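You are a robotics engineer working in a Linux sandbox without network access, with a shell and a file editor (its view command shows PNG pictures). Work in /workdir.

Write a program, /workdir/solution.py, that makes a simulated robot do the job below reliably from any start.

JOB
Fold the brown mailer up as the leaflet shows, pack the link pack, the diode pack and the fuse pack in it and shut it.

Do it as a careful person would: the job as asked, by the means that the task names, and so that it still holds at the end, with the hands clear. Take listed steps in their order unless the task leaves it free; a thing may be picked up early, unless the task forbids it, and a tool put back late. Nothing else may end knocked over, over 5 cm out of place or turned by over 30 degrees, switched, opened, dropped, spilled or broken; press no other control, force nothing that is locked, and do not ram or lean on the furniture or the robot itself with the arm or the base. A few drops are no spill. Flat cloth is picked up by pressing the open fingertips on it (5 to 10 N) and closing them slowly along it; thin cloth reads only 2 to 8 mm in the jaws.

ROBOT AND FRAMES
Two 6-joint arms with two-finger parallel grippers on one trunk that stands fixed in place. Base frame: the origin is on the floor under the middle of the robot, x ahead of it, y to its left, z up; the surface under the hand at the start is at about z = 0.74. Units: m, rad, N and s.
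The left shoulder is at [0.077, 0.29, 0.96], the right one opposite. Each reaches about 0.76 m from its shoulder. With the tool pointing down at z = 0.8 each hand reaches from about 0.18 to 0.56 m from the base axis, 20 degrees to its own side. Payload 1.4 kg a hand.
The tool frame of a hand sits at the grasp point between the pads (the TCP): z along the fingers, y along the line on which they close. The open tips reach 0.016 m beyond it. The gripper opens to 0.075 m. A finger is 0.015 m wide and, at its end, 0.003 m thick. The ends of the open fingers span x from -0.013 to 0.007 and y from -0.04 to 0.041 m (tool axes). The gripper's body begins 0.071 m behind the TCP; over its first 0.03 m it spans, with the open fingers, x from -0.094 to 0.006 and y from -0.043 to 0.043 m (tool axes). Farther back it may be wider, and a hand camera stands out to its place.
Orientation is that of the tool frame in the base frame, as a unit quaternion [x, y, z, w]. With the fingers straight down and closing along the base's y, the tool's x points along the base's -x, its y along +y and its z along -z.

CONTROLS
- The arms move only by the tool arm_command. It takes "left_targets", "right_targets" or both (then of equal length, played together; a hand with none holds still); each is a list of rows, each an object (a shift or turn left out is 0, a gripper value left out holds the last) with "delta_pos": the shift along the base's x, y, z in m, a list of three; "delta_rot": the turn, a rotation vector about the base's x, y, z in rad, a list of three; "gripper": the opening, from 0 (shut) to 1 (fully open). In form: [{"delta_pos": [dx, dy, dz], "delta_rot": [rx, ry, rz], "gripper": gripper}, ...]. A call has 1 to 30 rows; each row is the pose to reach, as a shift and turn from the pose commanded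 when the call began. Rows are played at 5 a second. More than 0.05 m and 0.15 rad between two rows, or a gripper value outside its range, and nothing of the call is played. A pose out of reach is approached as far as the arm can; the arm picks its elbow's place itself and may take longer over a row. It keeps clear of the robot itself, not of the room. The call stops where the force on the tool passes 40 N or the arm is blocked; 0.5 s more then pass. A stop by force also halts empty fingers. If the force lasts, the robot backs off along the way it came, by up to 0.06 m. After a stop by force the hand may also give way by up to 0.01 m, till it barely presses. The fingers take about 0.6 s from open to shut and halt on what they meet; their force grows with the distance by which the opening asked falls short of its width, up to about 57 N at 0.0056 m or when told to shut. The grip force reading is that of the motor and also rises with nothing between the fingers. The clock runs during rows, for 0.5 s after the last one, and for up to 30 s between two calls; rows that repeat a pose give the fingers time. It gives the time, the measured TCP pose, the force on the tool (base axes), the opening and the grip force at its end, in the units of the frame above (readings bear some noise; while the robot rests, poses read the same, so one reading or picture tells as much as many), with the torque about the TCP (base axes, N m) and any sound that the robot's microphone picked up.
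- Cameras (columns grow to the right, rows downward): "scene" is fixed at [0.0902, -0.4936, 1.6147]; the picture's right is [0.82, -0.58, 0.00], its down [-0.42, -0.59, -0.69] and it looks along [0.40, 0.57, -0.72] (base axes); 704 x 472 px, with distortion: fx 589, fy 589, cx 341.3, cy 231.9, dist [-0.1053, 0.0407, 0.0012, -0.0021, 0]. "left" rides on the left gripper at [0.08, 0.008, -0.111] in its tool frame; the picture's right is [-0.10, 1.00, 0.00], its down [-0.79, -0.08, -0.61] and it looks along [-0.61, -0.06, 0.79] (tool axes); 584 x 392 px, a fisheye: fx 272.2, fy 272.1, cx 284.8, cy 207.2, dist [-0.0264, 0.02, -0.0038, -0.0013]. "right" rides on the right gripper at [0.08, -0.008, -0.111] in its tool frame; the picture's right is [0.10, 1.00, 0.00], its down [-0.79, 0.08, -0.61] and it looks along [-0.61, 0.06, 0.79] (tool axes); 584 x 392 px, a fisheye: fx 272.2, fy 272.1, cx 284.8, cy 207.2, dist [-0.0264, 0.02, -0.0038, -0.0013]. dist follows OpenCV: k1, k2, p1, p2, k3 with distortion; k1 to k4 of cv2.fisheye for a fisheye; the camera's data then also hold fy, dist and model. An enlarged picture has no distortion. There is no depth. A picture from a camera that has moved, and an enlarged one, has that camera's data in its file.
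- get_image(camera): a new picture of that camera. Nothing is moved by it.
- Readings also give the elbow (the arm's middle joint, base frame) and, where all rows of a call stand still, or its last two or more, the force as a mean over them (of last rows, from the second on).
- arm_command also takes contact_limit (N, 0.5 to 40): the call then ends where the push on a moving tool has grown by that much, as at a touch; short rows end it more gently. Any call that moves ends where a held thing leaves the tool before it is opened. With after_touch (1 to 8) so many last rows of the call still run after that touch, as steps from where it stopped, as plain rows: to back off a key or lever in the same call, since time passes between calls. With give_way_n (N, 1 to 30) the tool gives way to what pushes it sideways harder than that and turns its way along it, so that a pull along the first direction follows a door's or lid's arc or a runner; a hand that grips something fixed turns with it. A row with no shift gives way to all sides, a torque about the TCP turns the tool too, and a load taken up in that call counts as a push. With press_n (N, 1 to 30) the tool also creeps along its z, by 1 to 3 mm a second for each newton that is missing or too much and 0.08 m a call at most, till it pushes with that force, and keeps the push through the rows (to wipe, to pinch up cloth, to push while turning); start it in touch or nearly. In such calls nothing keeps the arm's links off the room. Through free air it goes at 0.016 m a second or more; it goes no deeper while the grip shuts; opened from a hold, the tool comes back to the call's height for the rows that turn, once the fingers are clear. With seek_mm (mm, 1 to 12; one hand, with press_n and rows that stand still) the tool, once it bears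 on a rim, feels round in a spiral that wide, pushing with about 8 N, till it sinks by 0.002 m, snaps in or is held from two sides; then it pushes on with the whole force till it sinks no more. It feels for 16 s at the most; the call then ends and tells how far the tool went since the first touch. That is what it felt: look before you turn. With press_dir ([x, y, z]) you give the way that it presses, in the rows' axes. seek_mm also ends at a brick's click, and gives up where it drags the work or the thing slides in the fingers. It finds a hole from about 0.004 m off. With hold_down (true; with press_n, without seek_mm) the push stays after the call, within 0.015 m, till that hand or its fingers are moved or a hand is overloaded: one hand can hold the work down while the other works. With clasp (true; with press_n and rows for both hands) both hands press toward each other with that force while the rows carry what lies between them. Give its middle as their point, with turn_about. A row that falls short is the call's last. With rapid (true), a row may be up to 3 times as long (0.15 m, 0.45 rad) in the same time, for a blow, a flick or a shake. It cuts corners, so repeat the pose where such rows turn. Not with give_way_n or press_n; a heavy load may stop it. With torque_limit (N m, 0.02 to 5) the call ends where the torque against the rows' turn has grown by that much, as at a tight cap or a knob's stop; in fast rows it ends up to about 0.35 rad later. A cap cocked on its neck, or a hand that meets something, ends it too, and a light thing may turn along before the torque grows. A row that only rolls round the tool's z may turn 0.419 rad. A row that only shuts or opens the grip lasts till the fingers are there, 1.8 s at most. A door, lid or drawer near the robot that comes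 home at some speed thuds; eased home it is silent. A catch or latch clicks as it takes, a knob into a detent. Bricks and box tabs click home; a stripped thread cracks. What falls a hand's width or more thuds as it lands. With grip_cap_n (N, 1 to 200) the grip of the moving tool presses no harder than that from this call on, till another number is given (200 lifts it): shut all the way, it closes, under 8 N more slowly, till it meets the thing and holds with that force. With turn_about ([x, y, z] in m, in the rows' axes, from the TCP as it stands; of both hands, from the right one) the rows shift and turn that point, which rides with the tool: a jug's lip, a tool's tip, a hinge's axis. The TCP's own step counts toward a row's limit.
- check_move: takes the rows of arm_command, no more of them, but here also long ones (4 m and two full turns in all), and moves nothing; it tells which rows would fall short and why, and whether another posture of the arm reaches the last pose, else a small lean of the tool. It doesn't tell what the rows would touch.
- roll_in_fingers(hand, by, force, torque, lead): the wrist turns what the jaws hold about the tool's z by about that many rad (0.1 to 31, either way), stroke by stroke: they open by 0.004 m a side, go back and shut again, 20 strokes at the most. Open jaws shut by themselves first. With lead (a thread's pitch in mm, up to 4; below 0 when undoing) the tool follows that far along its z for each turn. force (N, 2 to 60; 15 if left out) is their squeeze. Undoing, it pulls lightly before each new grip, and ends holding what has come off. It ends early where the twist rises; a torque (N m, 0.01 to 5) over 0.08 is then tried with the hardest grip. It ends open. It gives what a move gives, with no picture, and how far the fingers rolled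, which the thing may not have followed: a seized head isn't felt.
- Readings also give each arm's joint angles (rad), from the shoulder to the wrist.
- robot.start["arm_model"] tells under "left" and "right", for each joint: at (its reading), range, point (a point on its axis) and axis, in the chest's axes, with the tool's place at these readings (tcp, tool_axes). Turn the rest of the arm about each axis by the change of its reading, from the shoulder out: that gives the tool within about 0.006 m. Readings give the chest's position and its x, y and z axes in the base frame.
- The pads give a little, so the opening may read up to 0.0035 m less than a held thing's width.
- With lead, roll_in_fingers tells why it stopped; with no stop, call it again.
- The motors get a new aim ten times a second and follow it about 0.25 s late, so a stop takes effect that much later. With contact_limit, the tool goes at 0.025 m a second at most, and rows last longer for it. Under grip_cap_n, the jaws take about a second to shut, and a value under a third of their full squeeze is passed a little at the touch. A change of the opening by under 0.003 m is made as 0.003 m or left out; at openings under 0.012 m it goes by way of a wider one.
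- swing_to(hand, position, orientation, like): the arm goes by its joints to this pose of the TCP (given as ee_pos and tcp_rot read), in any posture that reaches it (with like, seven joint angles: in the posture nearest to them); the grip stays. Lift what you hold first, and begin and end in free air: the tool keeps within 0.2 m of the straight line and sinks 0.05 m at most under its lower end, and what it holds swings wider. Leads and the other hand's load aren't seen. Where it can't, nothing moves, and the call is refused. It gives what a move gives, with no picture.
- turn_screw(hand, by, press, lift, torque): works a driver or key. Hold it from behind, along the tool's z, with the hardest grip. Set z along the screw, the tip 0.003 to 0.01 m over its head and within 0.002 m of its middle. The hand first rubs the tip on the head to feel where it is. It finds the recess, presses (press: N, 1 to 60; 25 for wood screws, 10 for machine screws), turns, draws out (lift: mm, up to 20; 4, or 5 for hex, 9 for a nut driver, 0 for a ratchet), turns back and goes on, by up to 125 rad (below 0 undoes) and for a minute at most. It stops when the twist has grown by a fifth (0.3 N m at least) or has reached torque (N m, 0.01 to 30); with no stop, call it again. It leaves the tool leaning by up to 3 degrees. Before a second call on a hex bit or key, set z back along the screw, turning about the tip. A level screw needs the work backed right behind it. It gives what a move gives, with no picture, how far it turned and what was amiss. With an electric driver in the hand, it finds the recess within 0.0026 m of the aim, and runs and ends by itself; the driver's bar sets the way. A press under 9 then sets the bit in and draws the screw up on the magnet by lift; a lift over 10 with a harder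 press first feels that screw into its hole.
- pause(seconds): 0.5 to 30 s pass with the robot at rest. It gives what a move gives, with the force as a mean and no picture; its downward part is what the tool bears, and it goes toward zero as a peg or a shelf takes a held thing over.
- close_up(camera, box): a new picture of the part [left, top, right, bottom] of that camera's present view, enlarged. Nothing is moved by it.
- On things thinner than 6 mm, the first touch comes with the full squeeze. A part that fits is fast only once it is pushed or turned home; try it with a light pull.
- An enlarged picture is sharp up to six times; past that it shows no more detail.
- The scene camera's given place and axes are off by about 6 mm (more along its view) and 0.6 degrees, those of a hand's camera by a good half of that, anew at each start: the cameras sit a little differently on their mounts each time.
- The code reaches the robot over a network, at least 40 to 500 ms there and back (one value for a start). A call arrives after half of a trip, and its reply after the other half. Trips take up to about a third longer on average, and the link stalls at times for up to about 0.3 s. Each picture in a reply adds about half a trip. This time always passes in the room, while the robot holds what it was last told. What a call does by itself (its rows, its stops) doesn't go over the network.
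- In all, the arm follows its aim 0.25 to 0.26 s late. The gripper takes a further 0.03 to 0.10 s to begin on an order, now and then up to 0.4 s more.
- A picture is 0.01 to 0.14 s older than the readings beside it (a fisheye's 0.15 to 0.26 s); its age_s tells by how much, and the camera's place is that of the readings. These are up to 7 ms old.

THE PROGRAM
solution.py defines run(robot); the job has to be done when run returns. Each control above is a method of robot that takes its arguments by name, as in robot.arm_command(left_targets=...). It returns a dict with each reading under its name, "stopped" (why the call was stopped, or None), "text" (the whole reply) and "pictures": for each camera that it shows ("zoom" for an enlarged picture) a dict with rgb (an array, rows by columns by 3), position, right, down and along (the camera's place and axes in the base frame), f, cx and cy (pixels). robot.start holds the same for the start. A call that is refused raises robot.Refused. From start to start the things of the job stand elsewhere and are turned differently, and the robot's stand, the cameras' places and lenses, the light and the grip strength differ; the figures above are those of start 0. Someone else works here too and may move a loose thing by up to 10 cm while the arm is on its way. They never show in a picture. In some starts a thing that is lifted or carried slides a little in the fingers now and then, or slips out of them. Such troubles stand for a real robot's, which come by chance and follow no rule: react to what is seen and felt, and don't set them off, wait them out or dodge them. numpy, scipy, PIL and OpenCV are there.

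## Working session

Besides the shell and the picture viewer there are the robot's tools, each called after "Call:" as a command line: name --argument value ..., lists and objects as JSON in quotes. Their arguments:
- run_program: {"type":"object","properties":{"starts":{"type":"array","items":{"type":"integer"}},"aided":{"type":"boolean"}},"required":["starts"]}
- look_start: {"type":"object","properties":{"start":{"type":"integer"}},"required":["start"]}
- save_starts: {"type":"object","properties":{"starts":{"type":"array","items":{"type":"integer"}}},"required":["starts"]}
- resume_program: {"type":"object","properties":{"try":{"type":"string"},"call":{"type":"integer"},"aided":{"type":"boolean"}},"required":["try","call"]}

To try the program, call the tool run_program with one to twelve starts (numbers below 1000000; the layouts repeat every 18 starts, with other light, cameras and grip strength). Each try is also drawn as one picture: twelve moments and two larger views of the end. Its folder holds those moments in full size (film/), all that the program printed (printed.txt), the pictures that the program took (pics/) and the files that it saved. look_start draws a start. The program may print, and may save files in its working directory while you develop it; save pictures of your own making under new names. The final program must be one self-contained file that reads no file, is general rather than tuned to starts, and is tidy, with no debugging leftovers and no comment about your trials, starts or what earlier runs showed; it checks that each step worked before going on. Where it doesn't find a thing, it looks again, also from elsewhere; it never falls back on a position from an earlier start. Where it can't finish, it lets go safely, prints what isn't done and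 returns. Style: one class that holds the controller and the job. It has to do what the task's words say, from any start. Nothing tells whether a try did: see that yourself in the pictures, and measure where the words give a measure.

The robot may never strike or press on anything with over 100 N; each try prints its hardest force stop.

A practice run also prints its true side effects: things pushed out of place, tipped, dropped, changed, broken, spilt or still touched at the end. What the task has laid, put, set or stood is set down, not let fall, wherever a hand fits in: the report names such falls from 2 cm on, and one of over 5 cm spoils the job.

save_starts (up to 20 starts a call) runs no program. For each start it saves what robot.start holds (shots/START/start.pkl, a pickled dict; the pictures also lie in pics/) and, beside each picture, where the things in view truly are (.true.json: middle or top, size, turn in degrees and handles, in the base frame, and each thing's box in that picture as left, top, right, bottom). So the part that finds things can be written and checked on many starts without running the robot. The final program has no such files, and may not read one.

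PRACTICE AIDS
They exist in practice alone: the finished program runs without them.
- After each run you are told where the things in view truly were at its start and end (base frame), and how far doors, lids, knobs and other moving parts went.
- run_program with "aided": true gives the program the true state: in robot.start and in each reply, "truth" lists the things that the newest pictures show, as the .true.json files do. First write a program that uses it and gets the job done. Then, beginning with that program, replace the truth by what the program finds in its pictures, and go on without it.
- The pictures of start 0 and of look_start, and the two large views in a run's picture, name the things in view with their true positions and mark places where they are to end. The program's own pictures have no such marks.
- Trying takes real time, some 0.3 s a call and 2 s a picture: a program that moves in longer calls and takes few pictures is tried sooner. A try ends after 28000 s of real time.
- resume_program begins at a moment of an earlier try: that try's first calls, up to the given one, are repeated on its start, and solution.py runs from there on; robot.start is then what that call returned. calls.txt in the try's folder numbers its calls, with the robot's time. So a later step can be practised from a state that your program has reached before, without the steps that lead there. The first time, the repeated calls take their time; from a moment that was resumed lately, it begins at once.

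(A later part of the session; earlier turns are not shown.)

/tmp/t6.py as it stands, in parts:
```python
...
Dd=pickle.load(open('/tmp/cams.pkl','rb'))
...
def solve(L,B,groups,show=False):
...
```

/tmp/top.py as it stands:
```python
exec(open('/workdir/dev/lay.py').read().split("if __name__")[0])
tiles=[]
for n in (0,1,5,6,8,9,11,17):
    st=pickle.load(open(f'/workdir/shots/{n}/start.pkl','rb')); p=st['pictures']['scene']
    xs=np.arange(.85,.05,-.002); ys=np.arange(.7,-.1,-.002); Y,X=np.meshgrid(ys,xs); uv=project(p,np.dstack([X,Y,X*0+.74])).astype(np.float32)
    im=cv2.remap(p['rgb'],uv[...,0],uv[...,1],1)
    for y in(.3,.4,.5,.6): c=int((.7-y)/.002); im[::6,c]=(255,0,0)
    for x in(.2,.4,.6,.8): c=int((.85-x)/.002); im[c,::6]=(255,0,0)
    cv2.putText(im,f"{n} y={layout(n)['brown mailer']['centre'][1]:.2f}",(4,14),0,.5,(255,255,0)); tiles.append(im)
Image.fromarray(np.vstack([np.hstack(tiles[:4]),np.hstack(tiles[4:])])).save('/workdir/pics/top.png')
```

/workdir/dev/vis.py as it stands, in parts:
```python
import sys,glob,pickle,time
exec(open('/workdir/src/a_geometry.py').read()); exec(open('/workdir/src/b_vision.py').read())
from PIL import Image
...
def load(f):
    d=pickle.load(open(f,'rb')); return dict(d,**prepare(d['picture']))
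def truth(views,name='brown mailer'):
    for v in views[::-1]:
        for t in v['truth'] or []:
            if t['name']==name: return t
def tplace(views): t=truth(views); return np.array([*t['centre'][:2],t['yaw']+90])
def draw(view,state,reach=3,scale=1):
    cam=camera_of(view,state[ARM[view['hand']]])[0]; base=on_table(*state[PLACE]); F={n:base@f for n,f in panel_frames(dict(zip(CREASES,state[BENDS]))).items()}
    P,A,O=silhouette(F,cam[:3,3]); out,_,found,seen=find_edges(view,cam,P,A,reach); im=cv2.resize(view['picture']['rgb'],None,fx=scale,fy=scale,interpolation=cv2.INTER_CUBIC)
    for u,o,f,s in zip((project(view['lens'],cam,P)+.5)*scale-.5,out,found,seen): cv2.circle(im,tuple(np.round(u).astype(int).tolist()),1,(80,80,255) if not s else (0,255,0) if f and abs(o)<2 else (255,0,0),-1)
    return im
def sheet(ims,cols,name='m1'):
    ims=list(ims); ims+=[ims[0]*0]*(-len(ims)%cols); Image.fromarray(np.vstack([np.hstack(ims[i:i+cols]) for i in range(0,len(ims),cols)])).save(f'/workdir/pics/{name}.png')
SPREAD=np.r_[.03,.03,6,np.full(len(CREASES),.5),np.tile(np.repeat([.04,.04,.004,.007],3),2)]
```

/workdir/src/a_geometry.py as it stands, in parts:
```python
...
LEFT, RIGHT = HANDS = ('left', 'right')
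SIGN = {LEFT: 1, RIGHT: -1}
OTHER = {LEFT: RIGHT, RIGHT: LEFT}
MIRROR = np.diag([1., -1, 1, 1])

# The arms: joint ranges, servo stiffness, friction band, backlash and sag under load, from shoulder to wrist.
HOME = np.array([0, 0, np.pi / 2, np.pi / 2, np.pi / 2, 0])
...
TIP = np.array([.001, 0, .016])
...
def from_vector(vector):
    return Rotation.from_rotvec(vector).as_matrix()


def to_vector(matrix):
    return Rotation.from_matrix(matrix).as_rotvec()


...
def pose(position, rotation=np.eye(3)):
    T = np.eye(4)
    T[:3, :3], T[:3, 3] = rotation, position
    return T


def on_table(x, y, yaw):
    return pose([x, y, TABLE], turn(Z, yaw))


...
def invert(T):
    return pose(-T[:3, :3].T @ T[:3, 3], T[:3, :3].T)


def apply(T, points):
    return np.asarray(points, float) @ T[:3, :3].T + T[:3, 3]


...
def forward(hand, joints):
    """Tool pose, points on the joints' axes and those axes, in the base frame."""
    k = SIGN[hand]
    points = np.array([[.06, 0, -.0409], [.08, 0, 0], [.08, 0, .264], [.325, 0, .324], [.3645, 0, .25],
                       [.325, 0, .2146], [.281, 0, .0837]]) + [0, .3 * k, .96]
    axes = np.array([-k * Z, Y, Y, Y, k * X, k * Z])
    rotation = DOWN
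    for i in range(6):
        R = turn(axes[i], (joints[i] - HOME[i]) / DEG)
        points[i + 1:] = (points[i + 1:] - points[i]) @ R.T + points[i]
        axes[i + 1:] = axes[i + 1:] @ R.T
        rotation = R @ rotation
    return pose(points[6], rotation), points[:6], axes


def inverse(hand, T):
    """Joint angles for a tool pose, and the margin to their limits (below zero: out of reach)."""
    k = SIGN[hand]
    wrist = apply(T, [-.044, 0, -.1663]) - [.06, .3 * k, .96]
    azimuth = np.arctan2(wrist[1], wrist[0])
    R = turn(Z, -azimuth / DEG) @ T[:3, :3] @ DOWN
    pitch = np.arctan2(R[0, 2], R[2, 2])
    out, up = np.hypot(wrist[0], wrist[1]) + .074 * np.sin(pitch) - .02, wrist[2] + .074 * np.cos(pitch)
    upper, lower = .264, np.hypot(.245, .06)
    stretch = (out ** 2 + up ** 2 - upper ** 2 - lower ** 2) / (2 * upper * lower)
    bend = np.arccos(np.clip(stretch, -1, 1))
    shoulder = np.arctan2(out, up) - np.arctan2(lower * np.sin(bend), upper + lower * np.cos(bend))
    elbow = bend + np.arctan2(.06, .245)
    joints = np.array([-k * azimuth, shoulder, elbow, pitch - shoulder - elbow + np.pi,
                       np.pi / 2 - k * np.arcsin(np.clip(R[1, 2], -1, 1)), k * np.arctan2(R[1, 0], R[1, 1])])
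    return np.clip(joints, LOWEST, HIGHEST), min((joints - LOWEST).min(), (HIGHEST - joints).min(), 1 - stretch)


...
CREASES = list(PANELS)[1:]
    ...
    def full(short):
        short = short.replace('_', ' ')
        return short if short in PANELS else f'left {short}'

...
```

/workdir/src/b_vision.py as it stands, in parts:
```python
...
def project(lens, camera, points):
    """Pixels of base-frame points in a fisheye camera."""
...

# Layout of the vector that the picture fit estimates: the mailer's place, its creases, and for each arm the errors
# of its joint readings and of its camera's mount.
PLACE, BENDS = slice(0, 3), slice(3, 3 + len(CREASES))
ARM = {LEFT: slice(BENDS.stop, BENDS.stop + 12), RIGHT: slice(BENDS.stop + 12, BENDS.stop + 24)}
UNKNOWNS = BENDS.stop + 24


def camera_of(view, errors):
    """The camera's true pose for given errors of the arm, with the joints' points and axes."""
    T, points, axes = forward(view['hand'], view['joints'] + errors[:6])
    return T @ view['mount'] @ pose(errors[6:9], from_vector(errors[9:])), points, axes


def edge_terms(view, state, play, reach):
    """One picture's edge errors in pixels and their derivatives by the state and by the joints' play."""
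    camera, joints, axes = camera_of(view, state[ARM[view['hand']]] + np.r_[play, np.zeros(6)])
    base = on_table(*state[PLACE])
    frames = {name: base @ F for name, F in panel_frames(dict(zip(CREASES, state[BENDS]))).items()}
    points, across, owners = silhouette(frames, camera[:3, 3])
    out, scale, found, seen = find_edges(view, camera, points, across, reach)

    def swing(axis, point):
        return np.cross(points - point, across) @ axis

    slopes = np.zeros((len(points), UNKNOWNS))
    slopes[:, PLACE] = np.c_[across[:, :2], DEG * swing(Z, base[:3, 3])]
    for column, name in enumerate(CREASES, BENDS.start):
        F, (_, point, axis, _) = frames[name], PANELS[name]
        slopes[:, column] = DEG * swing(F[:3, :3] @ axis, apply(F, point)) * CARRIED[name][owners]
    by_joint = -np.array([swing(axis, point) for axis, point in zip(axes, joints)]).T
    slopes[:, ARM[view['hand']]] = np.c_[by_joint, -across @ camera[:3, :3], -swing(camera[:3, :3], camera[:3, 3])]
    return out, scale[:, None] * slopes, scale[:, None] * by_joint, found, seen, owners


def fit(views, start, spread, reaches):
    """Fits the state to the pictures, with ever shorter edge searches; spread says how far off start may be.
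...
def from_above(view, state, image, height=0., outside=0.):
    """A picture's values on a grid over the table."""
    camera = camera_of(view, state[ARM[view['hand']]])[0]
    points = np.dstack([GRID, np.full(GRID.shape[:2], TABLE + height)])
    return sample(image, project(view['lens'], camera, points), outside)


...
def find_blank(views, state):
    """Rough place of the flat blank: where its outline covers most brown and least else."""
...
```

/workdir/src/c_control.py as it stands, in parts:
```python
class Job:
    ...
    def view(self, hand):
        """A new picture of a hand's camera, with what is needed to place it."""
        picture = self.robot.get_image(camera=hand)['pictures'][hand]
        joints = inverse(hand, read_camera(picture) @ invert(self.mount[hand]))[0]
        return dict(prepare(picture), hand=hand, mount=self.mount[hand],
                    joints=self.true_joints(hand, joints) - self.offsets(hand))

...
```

Call:
run_program --starts '[2]' --aided true

```text
start 2: the program ran to its end; ended at 20 s after 21 calls; force stops 0; side effects: none; picture: runs/056_start2/film.png
truly, at the start (base frame, m): brown mailer middle [0.419, 0.091, 0.741], turned -120.0 degrees; link pack middle [0.435, -0.182, 0.748], turned 157.0 degrees; brown mailer inside top [0.422, 0.089, 0.743], turned -120.0 degrees; diode pack middle [0.638, -0.166, 0.748], turned 0.0 degrees; fuse pack middle [0.706, 0.369, 0.748], turned -11.0 degrees; brown mailer front wall middle [0.342, 0.134, 0.741], turned to 0.0 degrees (shut 90.0, open 0.0); brown mailer left front ear middle [0.404, 0.243, 0.741], turned to -0.0 degrees (shut 90.0, open 0.0); brown mailer left outer wall middle [0.486, 0.209, 0.741], turned to -0.0 degrees (shut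 90.0, open 0.0); two-stud strip middle [0.36, -0.355, 0.745], turned -5.0 degrees; brown mailer left wall top middle [0.504, 0.24, 0.741], turned to 0.0 degrees (shut 90.0, open 0.0); brown mailer right front ear middle [0.281, 0.025, 0.741], turned to -0.0 degrees (shut 90.0, open 0.0); beige fuse middle [0.415, -0.665, 0.745], turned -2.0 degrees; brown mailer back wall middle [0.496, 0.047, 0.741], turned to -0.0 degrees (shut 90.0, open 0.0); orange riser middle [0.45, -0.35, 0.745], turned -86.0 degrees; brown mailer left inner wall middle [0.521, 0.271, 0.741], turned to 0.0 degrees (shut 90.0, open 0.0); brown mailer right outer wall middle [0.352, -0.028, 0.741], turned to -0.0 degrees (shut 90.0, open 0.0)
truly, at the end (base frame, m): brown mailer middle [0.419, 0.091, 0.741], turned -120.0 degrees; link pack middle [0.435, -0.182, 0.748], turned 157.0 degrees; brown mailer inside top [0.422, 0.089, 0.743], turned -120.0 degrees; diode pack middle [0.638, -0.166, 0.748], turned 0.0 degrees; fuse pack middle [0.706, 0.369, 0.748], turned -11.0 degrees; brown mailer left front ear middle [0.404, 0.243, 0.741], turned to -0.0 degrees (shut 90.0, open 0.0); brown mailer left outer wall middle [0.486, 0.209, 0.741], turned to -0.0 degrees (shut 90.0, open 0.0); brown mailer left wall top middle [0.504, 0.24, 0.741], turned to 0.0 degrees (shut 90.0, open 0.0); brown mailer front wall middle [0.342, 0.134, 0.741], turned to 0.0 degrees (shut 90.0, open 0.0); brown mailer left inner wall middle [0.521, 0.271, 0.741], turned to 0.0 degrees (shut 90.0, open 0.0); brown mailer left back ear middle [0.557, 0.156, 0.741], turned to 0.0 degrees (shut 90.0, open 0.0); brown mailer back wall middle [0.496, 0.047, 0.741], turned to -0.0 degrees (shut 90.0, open 0.0); brown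 mailer right front ear middle [0.281, 0.025, 0.741], turned to -0.0 degrees (shut 90.0, open 0.0); two-stud strip middle [0.36, -0.355, 0.745], turned -5.0 degrees; brown mailer left lid wing middle [0.63, 0.104, 0.741], turned to 0.0 degrees (shut 90.0, open 0.0); brown mailer right outer wall middle [0.352, -0.028, 0.741], turned to -0.0 degrees (shut 90.0, open 0.0)
truly, parts that move: brown mailer front wall turns from 90 (shut) to 0 (open) degrees: 0 at the start, 0 to 0 on the way, 0 at the end; brown mailer left front ear turns from 90 (shut) to 0 (open) degrees: -0 at the start, -0 to -0 on the way, -0 at the end; brown mailer left outer wall turns from 90 (shut) to 0 (open) degrees: -0 at the start, -0 to -0 on the way, -0 at the end; brown mailer left wall top turns from 90 (shut) to 0 (open) degrees: 0 at the start, 0 to 0 on the way, 0 at the end; brown mailer right front ear turns from 90 (shut) to 0 (open) degrees: -0 at the start, -0 to -0 on the way, -0 at the end; brown mailer back wall turns from 90 (shut) to 0 (open) degrees: -0 at the start, -0 to -0 on the way, -0 at the end; brown mailer left inner wall turns from 90 (shut) to 0 (open) degrees: 0 at the start, 0 to 0 on the way, 0 at the end; brown mailer right outer wall turns from 90 (shut) to 0 (open) degrees: -0 at the start, -0 to -0 on the way, -0 at the end
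ee [ 0.1 -0.3 -1.   0.3 -0.   0.9]
cam [-0.2  2.2  0.5 -4.8 -0.2  2.1] [-0.4  2.6  0.3 -5.  -0.3  2. ]
pause [ 0.  0.  0. -2.  0.  2.] cam [-0.2  2.4  0.8 -5.2 -0.1  2.2]
pause [ 0.  0.  0. -2.  0.  2.] cam [-0.5  2.2  1.4 -5.1 -0.1  2.1]
ee [ 1.6  2.1 -1.9  2.1  0.2 -0.3]
cam [ 0.   7.5 -6.4 -0.7 -2.4  1. ] [ 0.2  7.8 -6.4 -1.6 -2.4  1.4]
pause [ 0.  2.  0. -2.  0.  0.] cam [ 0.   7.6 -5.8 -1.6 -2.2  1.6]
pause [ 0.  2.  1. -2.  0.  0.] cam [-0.6  7.8 -5.1 -1.8 -2.1  1.5]
ee [ 0.2  1.2 -0.1  0.   0.3  1. ]
cam [  0.    8.7 -10.7   4.7  -0.5   2.1] [  0.    8.3 -10.    4.4  -0.7   2.9]
pause [0. 2. 0. 1. 0. 2.] cam [ -0.1   8.7 -10.7   4.5  -0.9   3.3]
pause [ 0.  2. -2.  1.  0.  2.] cam [ -0.2   9.4 -12.    4.7  -1.    3.5]
```

```bash
cd /workdir; cat > /tmp/t8.py <<'E'
exec(open('/tmp/t6.py').read().split("if __name__")[0])
for k,(L,t,_) in Dd.items():
    for h in HANDS:
        M=[l for l in L if l['hand']==h]
        def res(p):
            r=[]
            for l in M:
                T=forward(h,l['joints']-l['d'])[0]@l['mount']@pose(p[:3],from_vector(p[3:6])); C=forward(h,l['joints'])[0]@l['mount']
                r+=[*(T[:3,3]+p[6:9]-C[:3,3]),*(.2*to_vector(from_vector(p[9:])@T[:3,:3]@C[:3,:3].T))]
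            return np.r_[r,p*.01]
        o=least_squares(res,np.zeros(12)); print(k,h,'rms before',(res(o.x*0).std()*1000).round(2),'after',(o.fun.std()*1000).round(2),np.round(o.x*1000,1))
for L,_,_ in Dd.values():
    for l in L: l['joints']=l['joints']-l['d']
for groups in ([],['base_xy'],['base_xy','base_z','base_tilt']):
    R=[solve([l for l in L if l['hand']==h],on_table(*t),groups) for L,t,_ in Dd.values() for h in HANDS]
    print(groups,'chi2',np.round([r[0] for r in R]),'tip',np.round([r[1] for r in R],1))
for r in R: print('     ',np.concatenate(list(r[2].values())),r[3])
E
python3 /tmp/t8.py
```

```text
_start5 left rms before 0.54 after 0.25 [ 0.7 -0.9  0.2 -1.   0.4  3.4  0.4 -0.7  0.2 -1.2  0.9  1.4]
_start5 right rms before 0.57 after 0.32 [-1.3  0.3 -0.3  1.5  2.8  0.3 -0.4  0.7 -0.3 -0.4 -0.4 -1.8]
_start1 left rms before 0.58 after 0.22 [-1.1  0.7  0.8 -0.9  0.1  0.3 -0.3  1.3  0.2  0.5  0.7  0.2]
_start1 right rms before 0.62 after 0.2 [ 1.5  0.1 -0.6  0.2 -0.1 -2.2  0.2 -1.2 -0.6  1.5  1.1 -1.9]
start12 left rms before 0.61 after 0.21 [ 1.2 -0.6 -0.3  0.6  1.3 -0.2  0.6 -1.3  0.3 -2.3 -1.6 -0.8]
start12 right rms before 0.49 after 0.2 [-1.   0.2 -0.6  1.8  1.7 -0.3  0.2  1.1 -0.8 -0.4 -2.  -2.4]
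start15 left rms before 0.45 after 0.18 [-0.8 -0.3 -0.3  0.9  2.   0.4  0.9  0.3  0.1 -1.2 -0.6  0.1]
start15 right rms before 0.45 after 0.22 [-0.   1.3 -0.2  1.3  1.  -1.1 -0.8  0.1 -0.6  0.7 -0.8 -1.3]
_start2 left rms before 0.56 after 0.2 [-1.2 -1.  -0.   0.1  1.9 -0.1  0.9  0.8  0.3 -1.  -0.1 -0.3]
_start2 right rms before 0.51 after 0.28 [ 0.4  1.1  0.5 -0.6  0.6 -1.6 -0.8 -0.5 -0.5 -0.1 -1.1 -2.5]
[] chi2 [ 54.  58. 188. 268. 129. 202.  30. 181. 296. 224.] tip [1.9 1.9 5.1 4.9 3.2 4.6 1.3 4.2 5.3 3.9]
['base_xy'] chi2 [25. 21. 25. 36. 25. 35. 21. 25. 37. 23.] tip [1.  1.3 1.  1.5 0.9 0.9 1.  0.9 1.2 1. ]
['base_xy', 'base_z', 'base_tilt'] chi2 [18. 18. 22. 27. 15. 10. 18. 22. 17. 23.] tip [0.9 1.3 0.9 1.3 0.8 0.6 1.  0.9 0.8 1. ]
      [-0.0044  0.0019  0.      0.0008 -0.0179] [-0.0166  0.0023  0.0061 -0.0326 -0.0466 -0.0071 -0.0021 -0.001   0.0033  0.0002  0.0045  0.0047]
      [-0.0068  0.0033 -0.0014  0.0037 -0.0109] [ 0.008   0.0023 -0.0073 -0.0285  0.0347 -0.0233 -0.0022  0.0024 -0.0022  0.0001 -0.0004 -0.0002]
      [ 0.0116 -0.0049 -0.0021  0.0008  0.0088] [ 0.0069 -0.0181  0.0051  0.0436  0.0275 -0.0725  0.0009  0.0039  0.0032 -0.0021 -0.0037 -0.0004]
      [ 0.014   0.0007 -0.0029 -0.0023 -0.007 ] [ 0.0054 -0.0013 -0.0037  0.0463 -0.001  -0.0465  0.0027  0.0018  0.0004 -0.0076  0.0042  0.0001]
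      [ 0.0079  0.004  -0.0011  0.0073  0.0006] [-0.0057 -0.0086 -0.0032  0.0281 -0.0373  0.027   0.002   0.0013 -0.004   0.0017 -0.0005 -0.0024]
      [-0.014  -0.0034  0.0008 -0.0075 -0.0148] [ 0.0032  0.0031 -0.0084 -0.0684 -0.0069  0.0343 -0.0007  0.0001 -0.0006  0.0061  0.0025  0.0036]
      [ 0.0019  0.0013 -0.0022 -0.0015  0.0045] [-0.0017 -0.0096 -0.0126  0.0111 -0.008   0.0065 -0.0025  0.0005  0.0015 -0.0002 -0.0001  0.0009]
      [-0.0124  0.0031  0.0007 -0.0007 -0.0066] [ 0.0031 -0.0046 -0.0044 -0.0535  0.0229 -0.0159 -0.0024  0.0021  0.0025  0.0046  0.004   0.0036]
      [ 0.0135  0.     -0.0014  0.0076 -0.0144] [ 0.0141  0.0032  0.0015  0.0354  0.017  -0.0271 -0.0045  0.0001  0.0012 -0.0015 -0.0017  0.0019]
      [-0.0132  0.0042  0.0005 -0.0024  0.0017] [ 0.0021 -0.0052 -0.016  -0.0366  0.0283 -0.0226  0.0005 -0.0017 -0.0087 -0.0024 -0.0017 -0.0024]
```

```bash
cd /workdir; cat dev/lay.py; cat dev/top.py; cat dev/dry.py | head -90
```

```text
import json
exec(open('/workdir/dev/lib.py').read()); exec(open('/workdir/dev/shape.py').read())
def layout(n):
    T={}
    for c in['scene','left','right']:
        for t in json.load(open(f'/workdir/shots/{n}/pics/000_{c}.true.json'))['things']: T[t['name']]=t
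    return T
if __name__=='__main__':
    tiles=[]
    for n in range(18):
        T=layout(n); m=T['brown mailer']; k=300
        im=np.full((230,330,3),255,np.uint8); px=lambda P:np.round(np.c_[165-P[:,1]*k,245-P[:,0]*k]).astype(np.int32)
        for B,col in[(pose([m['centre'][0],m['centre'][1],0],rz(m['yaw']+90)),(150,100,40)),(pose([m['centre'][0],m['centre'][1],0]),(190,190,255))][::-1]:
            for p in PANELS: cv2.polylines(im,[px(ap(B,corners(p)))],True,col,1)
        for nm,col in[('link pack',(150,0,200)),('diode pack',(0,160,0)),('fuse pack',(255,120,0))]:
            if nm in T:
                t=T[nm]; s=np.array(t['size'])/2; c=np.array([(s[0],s[1],0),(-s[0],s[1],0),(-s[0],-s[1],0),(s[0],-s[1],0)])
                cv2.fillPoly(im,[px(ap(pose(t['centre'],rz(t['yaw'])),c))],col)
        for y in(.3,-.3): cv2.circle(im,tuple(px(np.array([[.06,y]]))[0].tolist()),int(.52*k),(200,200,200),1)
        cv2.line(im,(0,int(245-.165*k)),(330,int(245-.165*k)),(0,0,0),1); cv2.putText(im,str(n),(4,14),0,.5,(0,0,0)); im[:,-1]=0; im[-1]=0
        tiles.append(im)
    Image.fromarray(np.vstack([np.hstack(tiles[i:i+5]+[tiles[0]*0]*(5-len(tiles[i:i+5]))) for i in range(0,18,5)])).save('/workdir/pics/lay.png')
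import sys,json; sys.path.insert(0,'/workdir/dev')
from flat import *
exec(open('/workdir/dev/shape.py').read())
def layout(n):
    T={}
    for c in['scene','left','right']:
        for t in json.load(open(f'/workdir/shots/{n}/pics/000_{c}.true.json'))['things']: T[t['name']]=t
    return T
tiles=[]
for n in map(int,sys.argv[1:]):
    s=pickle.load(open(f'shots/{n}/start.pkl','rb')); m=layout(n)['brown mailer']; B=pose([*m['centre'][:2],.74],rz(m['yaw']+90))@pose([-.0025,0,0])
    k=500; xs=np.arange(.95,.05,-1/k); ys=np.arange(.62,-.45,-1/k); P=np.stack([*np.meshgrid(xs,ys,indexing='ij'),np.full((len(xs),len(ys)),.74)],-1)
    out=np.zeros(P.shape,np.uint8)
    for c in['scene','left']:
        p=s['pictures'][c]; C=campose(p)
        if c=='left': C,_=fit(p,B,C)
        uv=project(p,P,C).astype(np.float32); im=cv2.remap(p['rgb'],uv[...,0],uv[...,1],cv2.INTER_LINEAR)
        ok=im.mean(2)>75; out[ok]=im[ok]
    for x in np.arange(.1,.95,.1): out[int(round((.95-x)*k)),::4]=(255,0,0); cv2.putText(out,f'{x:.1f}',(2,int((.95-x)*k)),0,.35,(255,255,0))
    for y in np.arange(-.4,.62,.1): out[::4,int(round((.62-y)*k))]=(255,0,0); cv2.putText(out,f'{y:.1f}',(int((.62-y)*k),445),0,.35,(255,255,0))
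    cv2.putText(out,f"{n}: {m['centre'][:2]} {m['yaw']+90}",(30,14),0,.5,(0,255,255)); tiles.append(out)
Image.fromarray(np.vstack([np.hstack(tiles[i:i+3]) for i in range(0,len(tiles),3)])).save('pics/m1.png')
"""offline helpers: fake robot, clearance, viewer"""
import sys,json,os
exec(open('/workdir/dev/lib.py').read()); exec(open('/workdir/dev/core.py').read()); exec(open('/workdir/dev/shape.py').read())
from scipy.spatial import ConvexHull
def boxpts(x0,x1,y0,y1,z0,z1): return np.array([(x,y,z) for x in(x0,x1) for y in(y0,y1) for z in(z0,z1)])
def cyl(a,b,r):
    a=np.array(a,float);b=np.array(b,float);d=(b-a)/np.linalg.norm(b-a);u=np.cross(d,[.3,.5,.81]);u/=np.linalg.norm(u);v=np.cross(d,u)
    c=np.array([r*(np.cos(t)*u+np.sin(t)*v) for t in np.arange(10)*np.pi/5]); return np.vstack([a+c,b+c])
def toolparts(g):
    w=.0375*g; out=[]
    for sg in(1,-1):
        lv=[(.016,-.005,.003),(-.01,-.027,.007),(-.035,-.05,.018),(-.052,-.085,.026),(-.066,-.094,.026)]
        for a,b in zip(lv,lv[1:]):
            out.append(np.array([(x,sg*(w+y),z) for z,x0,t in(a,b) for x in(x0,.007) for y in(0,t)]))
    out+=[boxpts(-.094,.007,-.043,.043,-.087,-.066),boxpts(-.091,-.072,-.015,.015,-.107,-.087),cyl([-.044,0,-.087],[-.044,0,-.2],.0285),cyl([-.02,0,-.121],[.08,0,-.121],.005),boxpts(.073,.101,-.016,.016,-.135,-.107)]
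    return out
def armparts(h,q,g):
    T,P,A=fk(h,q,True); sg=1 if h=='left' else -1; o=A[4]*sg
    up=rod(A[2],-np.arctan2(.06,.245)*-1)@(P[3]-P[2]); up/=np.linalg.norm(up)
    return [ap(T,p) for p in toolparts(g)]+[cyl(P[4]-.008*o,P[4]+.057*o,.034),cyl(P[3]-.035*A[3],P[3]+.035*A[3],.035),cyl(P[3],P[3]-.25*up,.033),cyl(P[2]-.04*A[2],P[2]+.04*A[2],.04),cyl(P[1],P[2],.035)]
def cloud(parts,step=.008):
    out=[]
    for p in parts:
        for tri in p[ConvexHull(p).simplices]:
            n=int(max(np.linalg.norm(tri-np.roll(tri,1,0),axis=1))/step)+1
            w=np.array([(i,j,n-i-j) for i in range(n+1) for j in range(n+1-i)])/n; out.append(w@tri)
    out=np.vstack(out); return out[np.unique(np.round(out/(step*.6)).astype(int),axis=0,return_index=True)[1]]
from scipy.spatial import cKDTree
_tc={}
def toolcloud(g,step=.003):
    k=(round(g,2),step)
    if k not in _tc: _tc[k]=cloud(toolparts(g),step)
    return _tc[k]
def armcloud(h,q,g):
    parts=armparts(h,q,g)[-5:]; c=[]
    for p in parts:
        for t in np.linspace(0,1,max(2,int(np.linalg.norm(p[0]-p[10])/.02))): c.append(p[:10]*(1-t)+p[10:]*t)
        c.append([p[:10].mean(0),p[10:].mean(0)])
    return np.vstack([ap(fk(h,q),toolcloud(g,.012))]+c)
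def gap(ql,qr,gl=0,gr=0): return cKDTree(armcloud('left',ql,gl)).query(armcloud('right',qr,gr))[0].min()
def paneldist(T,g,ang):
    """distance tool(T in box frame) to each panel surface, mm"""
    C=ap(T,toolcloud(g)); F=frames(ang); out={}
    for n in PANELS:
        X=ap(inv(F[n]),C); poly=corners(n)[:,:2]; e=np.roll(poly,-1,0)-poly; nr=np.c_[e[:,1],-e[:,0]]/np.linalg.norm(e,axis=1)[:,None]
        nr*=np.sign(((poly-poly.mean(0))*nr).sum(1))[:,None]
        d=(X[:,:2]@nr.T-(poly*nr).sum(1)).max(1); dz=np.abs(X[:,2]-.0015)-.0015
        out[n]=1000*(np.hypot(np.maximum(d,0),np.maximum(dz,0))+np.minimum(np.maximum(d,dz),0)).min()
    return out
_pn={}
for n in PANELS:
    poly=corners(n)[:,:2]; e=np.roll(poly,-1,0)-poly; nr=np.c_[e[:,1],-e[:,0]]/np.linalg.norm(e,axis=1)[:,None]
    nr*=np.sign(((poly-poly.mean(0))*nr).sum(1))[:,None]; _pn[n]=(nr,(poly*nr).sum(1))
def pdist(C,F,n):
    X=ap(inv(F[n]),C); nr,c=_pn[n]; d=(X[:,:2]@nr.T-c).max(1); dz=np.abs(X[:,2]-.0015)-.0015
    return 1000*(np.hypot(np.maximum(d,0),np.maximum(dz,0))+np.minimum(np.maximum(d,dz),0))
def render(B,ang,arms,views=((180,25),(-90,15),(180,89)),size=420,half=.2,ctr=(0,0,.08),label=''):
    solids=[]
    F=frames(ang)
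    for n in PANELS: solids.append((ap(F[n],np.vstack([corners(n,0),corners(n,3)])),(200,150,90)))
    for h,(q,g) in arms.items():
        for p in armparts(h,q,g)[:-2]: solids.append((ap(inv(B),p),(90,110,200) if h=='left' else (200,90,90)))
    ims=[]
    for az,el in views:
        d=-np.array([np.cos(el*D)*np.cos(az*D),np.cos(el*D)*np.sin(az*D),np.sin(el*D)]); r=np.cross(d,[0,0,1]);r/=np.linalg.norm(r);dn=np.cross(d,r)
        im=np.full((size,size,3),235,np.uint8); zb=np.full((size,size),9.); k=size/2/half
        for p,col in solids:
            H=ConvexHull(p); X=(p-ctr)@np.c_[r,dn,d]; uv=X[:,:2]*k+size/2
            for sim,eq in zip(H.simplices,H.equations):
                c=eq[:3]@d
                if c>-1e-3: continue
                t=uv[sim]; x0,y0=np.clip(np.floor(t.min(0)).astype(int),0,size); x1,y1=np.clip(np.ceil(t.max(0)).astype(int)+1,0,size)
                if x1<=x0 or y1<=y0: continue
                m=np.zeros((y1-y0,x1-x0),np.uint8); cv2.fillConvexPoly(m,np.round((t-[x0,y0])*16).astype(np.int32),1,shift=4)
                yy,xx=np.mgrid[y0:y1,x0:x1]; z=np.clip(X[sim[0],2]-((xx-t[0,0])*(eq[:3]@r)+(yy-t[0,1])*(eq[:3]@dn))/k/c,X[sim,2].min(),X[sim,2].max())
                w=(m>0)&(z<zb[y0:y1,x0:x1]); zb[y0:y1,x0:x1][w]=z[w]; im[y0:y1,x0:x1][w]=np.array(col)*(.7+.3*(eq[:3]@[-.5,.3,.81]))
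        e=(np.abs(cv2.Laplacian(zb,cv2.CV_64F))>.004); im[e]=im[e]//2
        cv2.putText(im,label,(4,14),0,.45,(0,0,0)); ims.append(im)
    return np.hstack(ims)
class Refused(Exception): pass
class Fake:
    Refused=Refused
    def __init__(s,n,truth=None):
        s.start=pickle.load(open(f'/workdir/shots/{n}/start.pkl','rb')); T={}
        for c in['scene','left','right']:
            for t in json.load(open(f'/workdir/shots/{n}/pics/000_{c}.true.json'))['things']: T[t['name']]=t
        s.truth=list(T.values()); s.start['truth']=s.truth; s.q={h:np.delete(s.start[h+'_joint angles'],2) for h in HANDS}; s.c={h:fk(h,s.q[h]) for h in HANDS}; s.qc=dict(s.q); s.g={h:1 for h in HANDS}; s.t=0; s.warned=-9
    def reply(s):
        r=dict(stopped=None,text='',t=round(s.t,1),truth=s.truth,pictures={})
        for h in HANDS:
```

View /workdir/pics/lay.png

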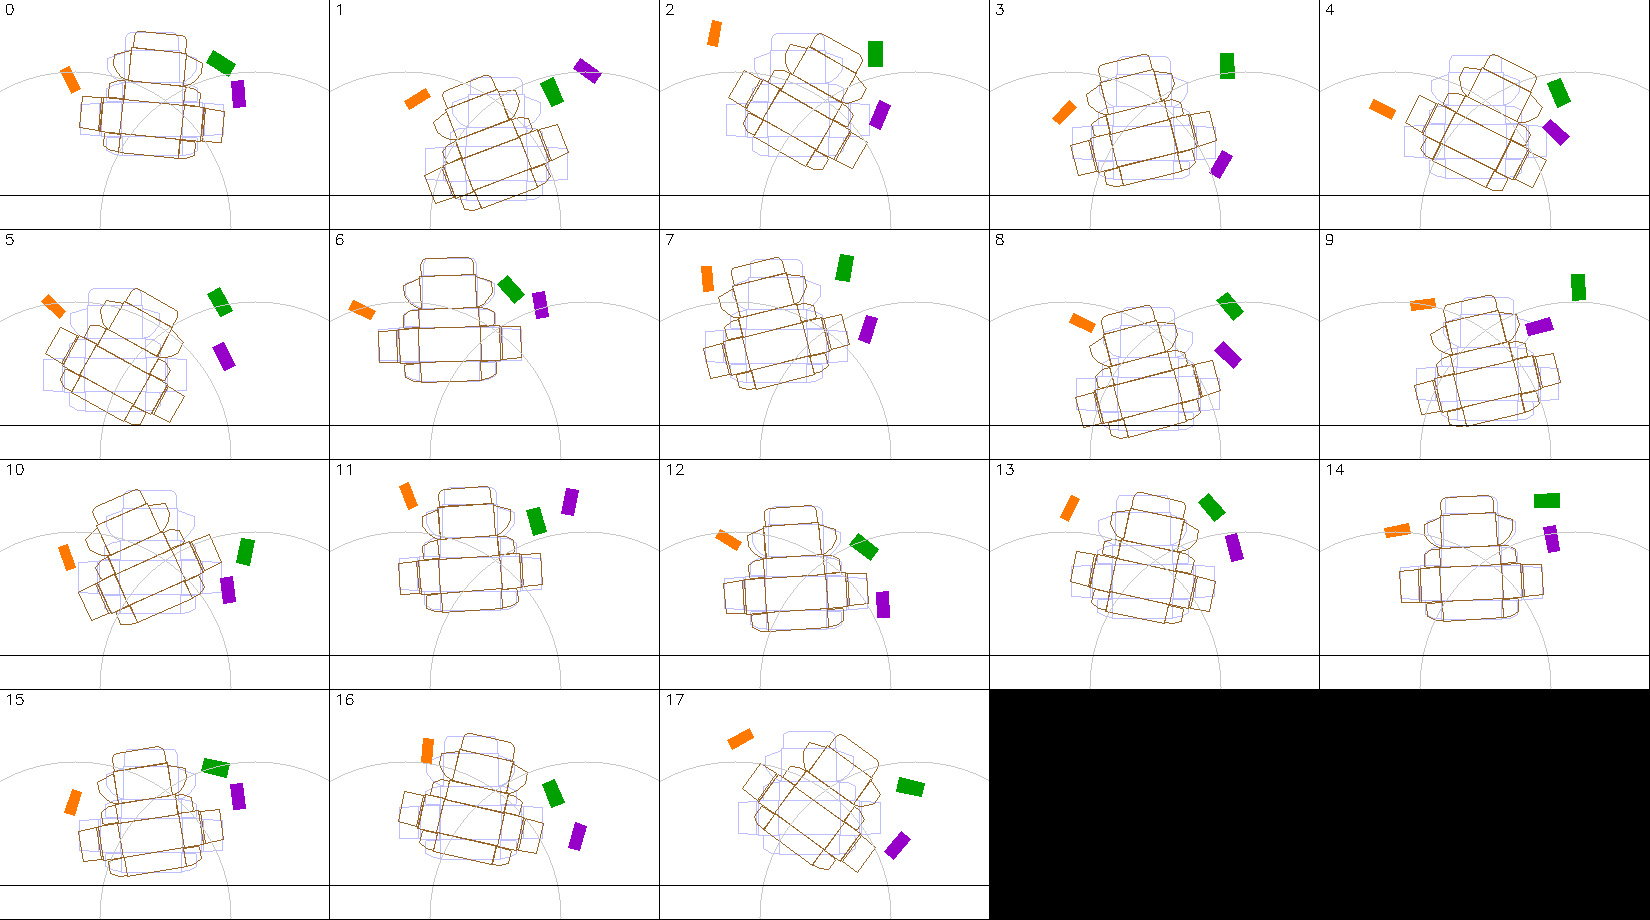

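```bash
cd /workdir; python3 - <<'E'
import re
p='src/b_vision.py'; s=open(p).read()
a=s.index("# Layout of the vector"); b=s.index("def edge_terms")
s=s[:a]+'''# Layout of the vector that the picture fit estimates: the mailer's place, its creases, and for each arm the errors
# of its joint readings, of its camera's mount and of its stand.
PLACE, BENDS = slice(0, 3), slice(3, 3 + len(CREASES))
ARM = {LEFT: slice(BENDS.stop, BENDS.stop + 18), RIGHT: slice(BENDS.stop + 18, BENDS.stop + 36)}
UNKNOWNS = BENDS.stop + 36
ARM_SPREAD = np.r_[.012, .012, .012, .04, .04, .04, [.004] * 3, [.005] * 3, .012, .004, .002, .006, .01, .001]


def stand_of(hand, errors):
    """How the whole arm sits off its nominal place."""
    R = from_vector(errors[15:])
    return pose(errors[12:15] + SHOULDER[hand] - R @ SHOULDER[hand], R)


def camera_of(view, state, play=0.):
    """The camera's true pose, with the joints' points and axes."""
    errors = state[ARM[view['hand']]]
    T, points, axes = forward(view['hand'], view['joints'] + errors[:6] + play)
    stand, mount = stand_of(view['hand'], errors), view['mount'] @ pose(errors[6:9], from_vector(errors[9:12]))
    return stand @ T @ mount, apply(stand, points), axes @ stand[:3, :3].T


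'''+s[b:]
s=s.replace("camera_of(view, state[ARM[view['hand']]] + np.r_[play, np.zeros(6)])","camera_of(view, state, play)")
s=s.replace("""np.c_[by_joint, -across @ camera[:3, :3], -swing(camera[:3, :3], camera[:3, 3])]""","""np.c_[by_joint, -across @ camera[:3, :3], -swing(camera[:3, :3], camera[:3, 3]),
                                         -across, -swing(np.eye(3), SHOULDER[view['hand']])]""")
s=s.replace("camera_of(view, state[ARM[view['hand']]])[0]","camera_of(view, state)[0]")
open(p,'w').write(s)
p='src/a_geometry.py'; s=open(p).read()
s=s.replace("MIRROR = np.diag([1., -1, 1, 1])\n","MIRROR = np.diag([1., -1, 1, 1])\nSHOULDER = {hand: np.array([.06, .3 * k, .96]) for hand, k in SIGN.items()}\n")
s=s.replace("+ [0, .3 * k, .96]","+ SHOULDER[hand] * [0, 1, 1]").replace("- [.06, .3 * k, .96]","- SHOULDER[hand]")
open(p,'w').write(s)
p='dev/vis.py'; s=open(p).read()
s=s.replace("camera_of(view,state[ARM[view['hand']]])[0]","camera_of(view,state)[0]").replace("np.tile(np.repeat([.04,.04,.004,.007],3),2)]","ARM_SPREAD,ARM_SPREAD]")
open(p,'w').write(s)
E
cat > /tmp/t3.py <<'E'
exec(open('/workdir/dev/vis.py').read()); ims=[]; out={}
for run in sorted(glob.glob('/workdir/runs/05[45]_*')):
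    V=[load(f) for f in sorted(glob.glob(run+'/v*.pkl'))]; st=np.zeros(UNKNOWNS); st[PLACE]=find_blank(V,st); t0=time.time()
    s,sd,a,n=fit(V,st,SPREAD,(40,32,24,16,10,6,4,3,3)); print(run[-7:],'fit',s[PLACE]-tplace(V),'sd',sd[PLACE],'agree',(a.sum(1)/n.sum(1)).min().round(2),n.sum(1).min(),time.time()-t0)
    R=[]
    for v in V:
        sp=np.full(UNKNOWNS,1e-6); sp[ARM[v['hand']]][6:12]=[.01]*3+[.03]*3
        s1=fit([v],s,sp,(6,3,3))[0]; c0=camera_of(v,s)[0]; c1=camera_of(v,s1)[0]; t=apply(invert(v['mount']),TIP); R.append(np.linalg.norm(apply(c1,t)-apply(c0,t))*1000)
    print('   tip residual mm',np.round(R,1)); out[run]=s
    C=np.array([[from_above(v,s,v['colours'][...,c]) for c in range(3)] for v in V]).transpose(0,2,3,1); ok=np.array([from_above(v,s,v['hidden'],0,1.)==0 for v in V])
    C[~ok]=np.nan; im=np.nan_to_num(np.nanmedian(C,0)).astype(np.uint8)[::-1,::-1]; ims.append(cv2.resize(im,None,fx=1.7,fy=1.7))
pickle.dump(out,open('/tmp/states.pkl','wb')); sheet(ims,3)
E
python3 -W ignore /tmp/t3.py
```

```text
_start5 fit [ 0.0059 -0.0059 -0.706 ] sd [0.0083 0.0037 0.4742] agree 0.95 37.0 1.017014741897583
   tip residual mm [0.6 2.  0.6 0.7 0.5 0.8 0.6 0.6 0.9 1.1 0.9 0.4 1.2 1. ]
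_start1 fit [-0.0106  0.0023 -0.0095] sd [0.0082 0.0033 0.4757] agree 0.9 65.0 0.9687628746032715
   tip residual mm [0.4 1.3 1.5 0.8 0.6 0.6 1.1 1.8 0.8 1.5 0.5 0.2 0.7 0.5]
start12 fit [ 0.0031 -0.0012 -0.1675] sd [0.0082 0.0038 0.4716] agree 0.93 72.0 1.0105438232421875
   tip residual mm [0.3 0.6 0.6 0.5 0.9 1.2 1.  0.5 0.7 0.7 0.5 1.  0.8 1. ]
start15 fit [ 0.0041 -0.0023 -0.0423] sd [0.0082 0.0036 0.4726] agree 0.98 95.0 0.9110031127929688
   tip residual mm [0.9 0.5 0.7 0.7 0.7 1.1 1.2 0.5 1.1 0.5 0.4 0.7 1.1 0.7]
_start2 fit [-0.0009  0.0006  0.3722] sd [0.0082 0.0041 0.4733] agree 0.97 80.0 0.8919544219970703
   tip residual mm [1.  0.8 0.9 0.9 0.3 1.3 1.  0.6 1.4 0.8 0.9 1.1 0.8 0.7]
```

View /workdir/pics/m1.png

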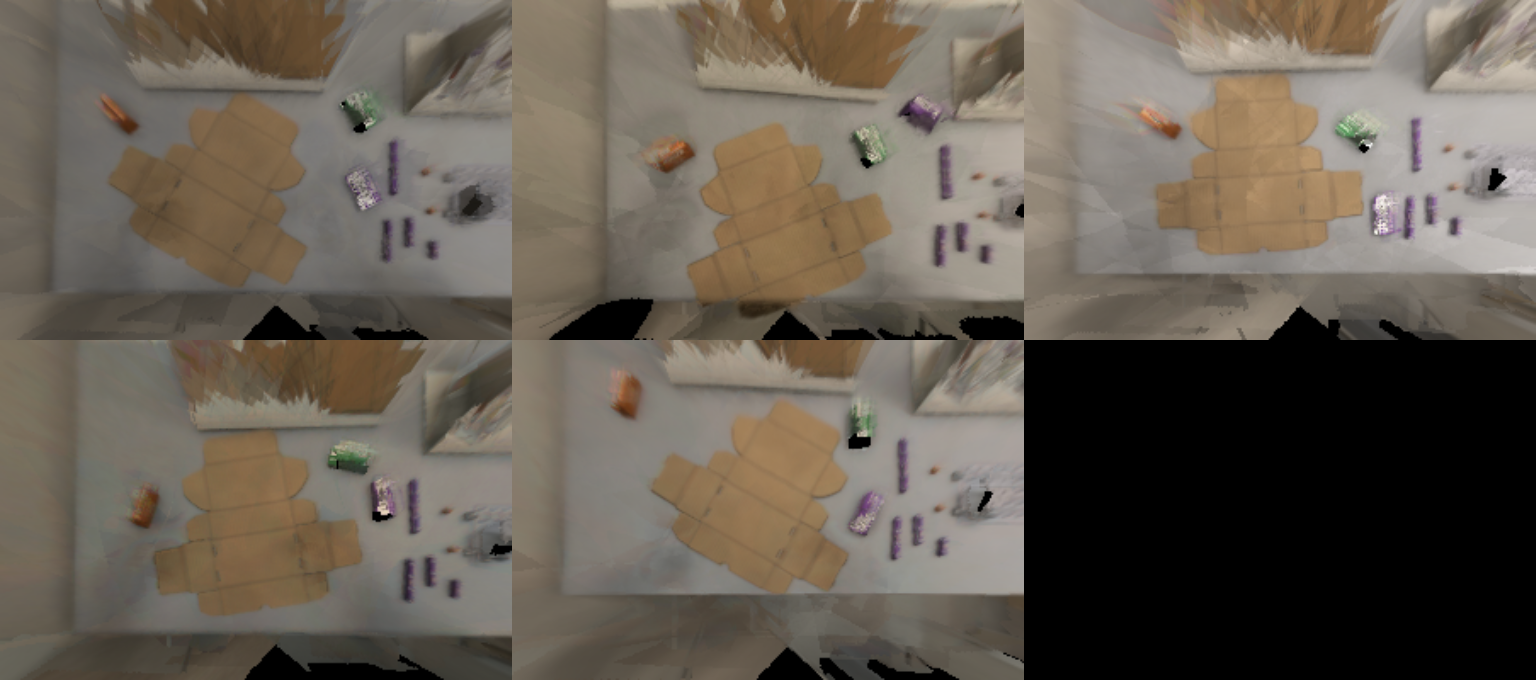

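```bash
cd /workdir; cat > /tmp/t9.py <<'E'
exec(open('/workdir/dev/vis.py').read()); S=pickle.load(open('/tmp/states.pkl','rb')); ims=[]
for run,s in list(S.items())[:4]:
    V=[load(f) for f in sorted(glob.glob(run+'/v*.pkl'))]
    for n in('link pack','diode pack','fuse pack'):
        t=truth(V,n); best=[]
        for v in V:
            cam=camera_of(v,s)[0]; u=project(v['lens'],cam,np.array(t['centre']))
            if 45<u[0]<540 and 45<u[1]<345 and v['hidden'][int(u[1]),int(u[0])]==0: best.append((np.linalg.norm(cam[:3,3]-t['centre']),u.astype(int),v['picture']['rgb']))
        for d,u,im in (sorted(best,key=lambda b:b[0])*2)[:2]: ims.append(cv2.resize(np.pad(im,((60,60),(60,60),(0,0)))[u[1]:u[1]+120,u[0]:u[0]+120],(240,240),interpolation=cv2.INTER_CUBIC))
print(t); sheet(ims,6)
E
python3 /tmp/t9.py
```

```text
{'name': 'fuse pack', 'centre': [0.443, 0.308, 0.748], 'size': [0.082, 0.032, 0.017], 'yaw': -17.0, 'tilt': 0, 'foot_top_z': [0.74, 0.757]}
```

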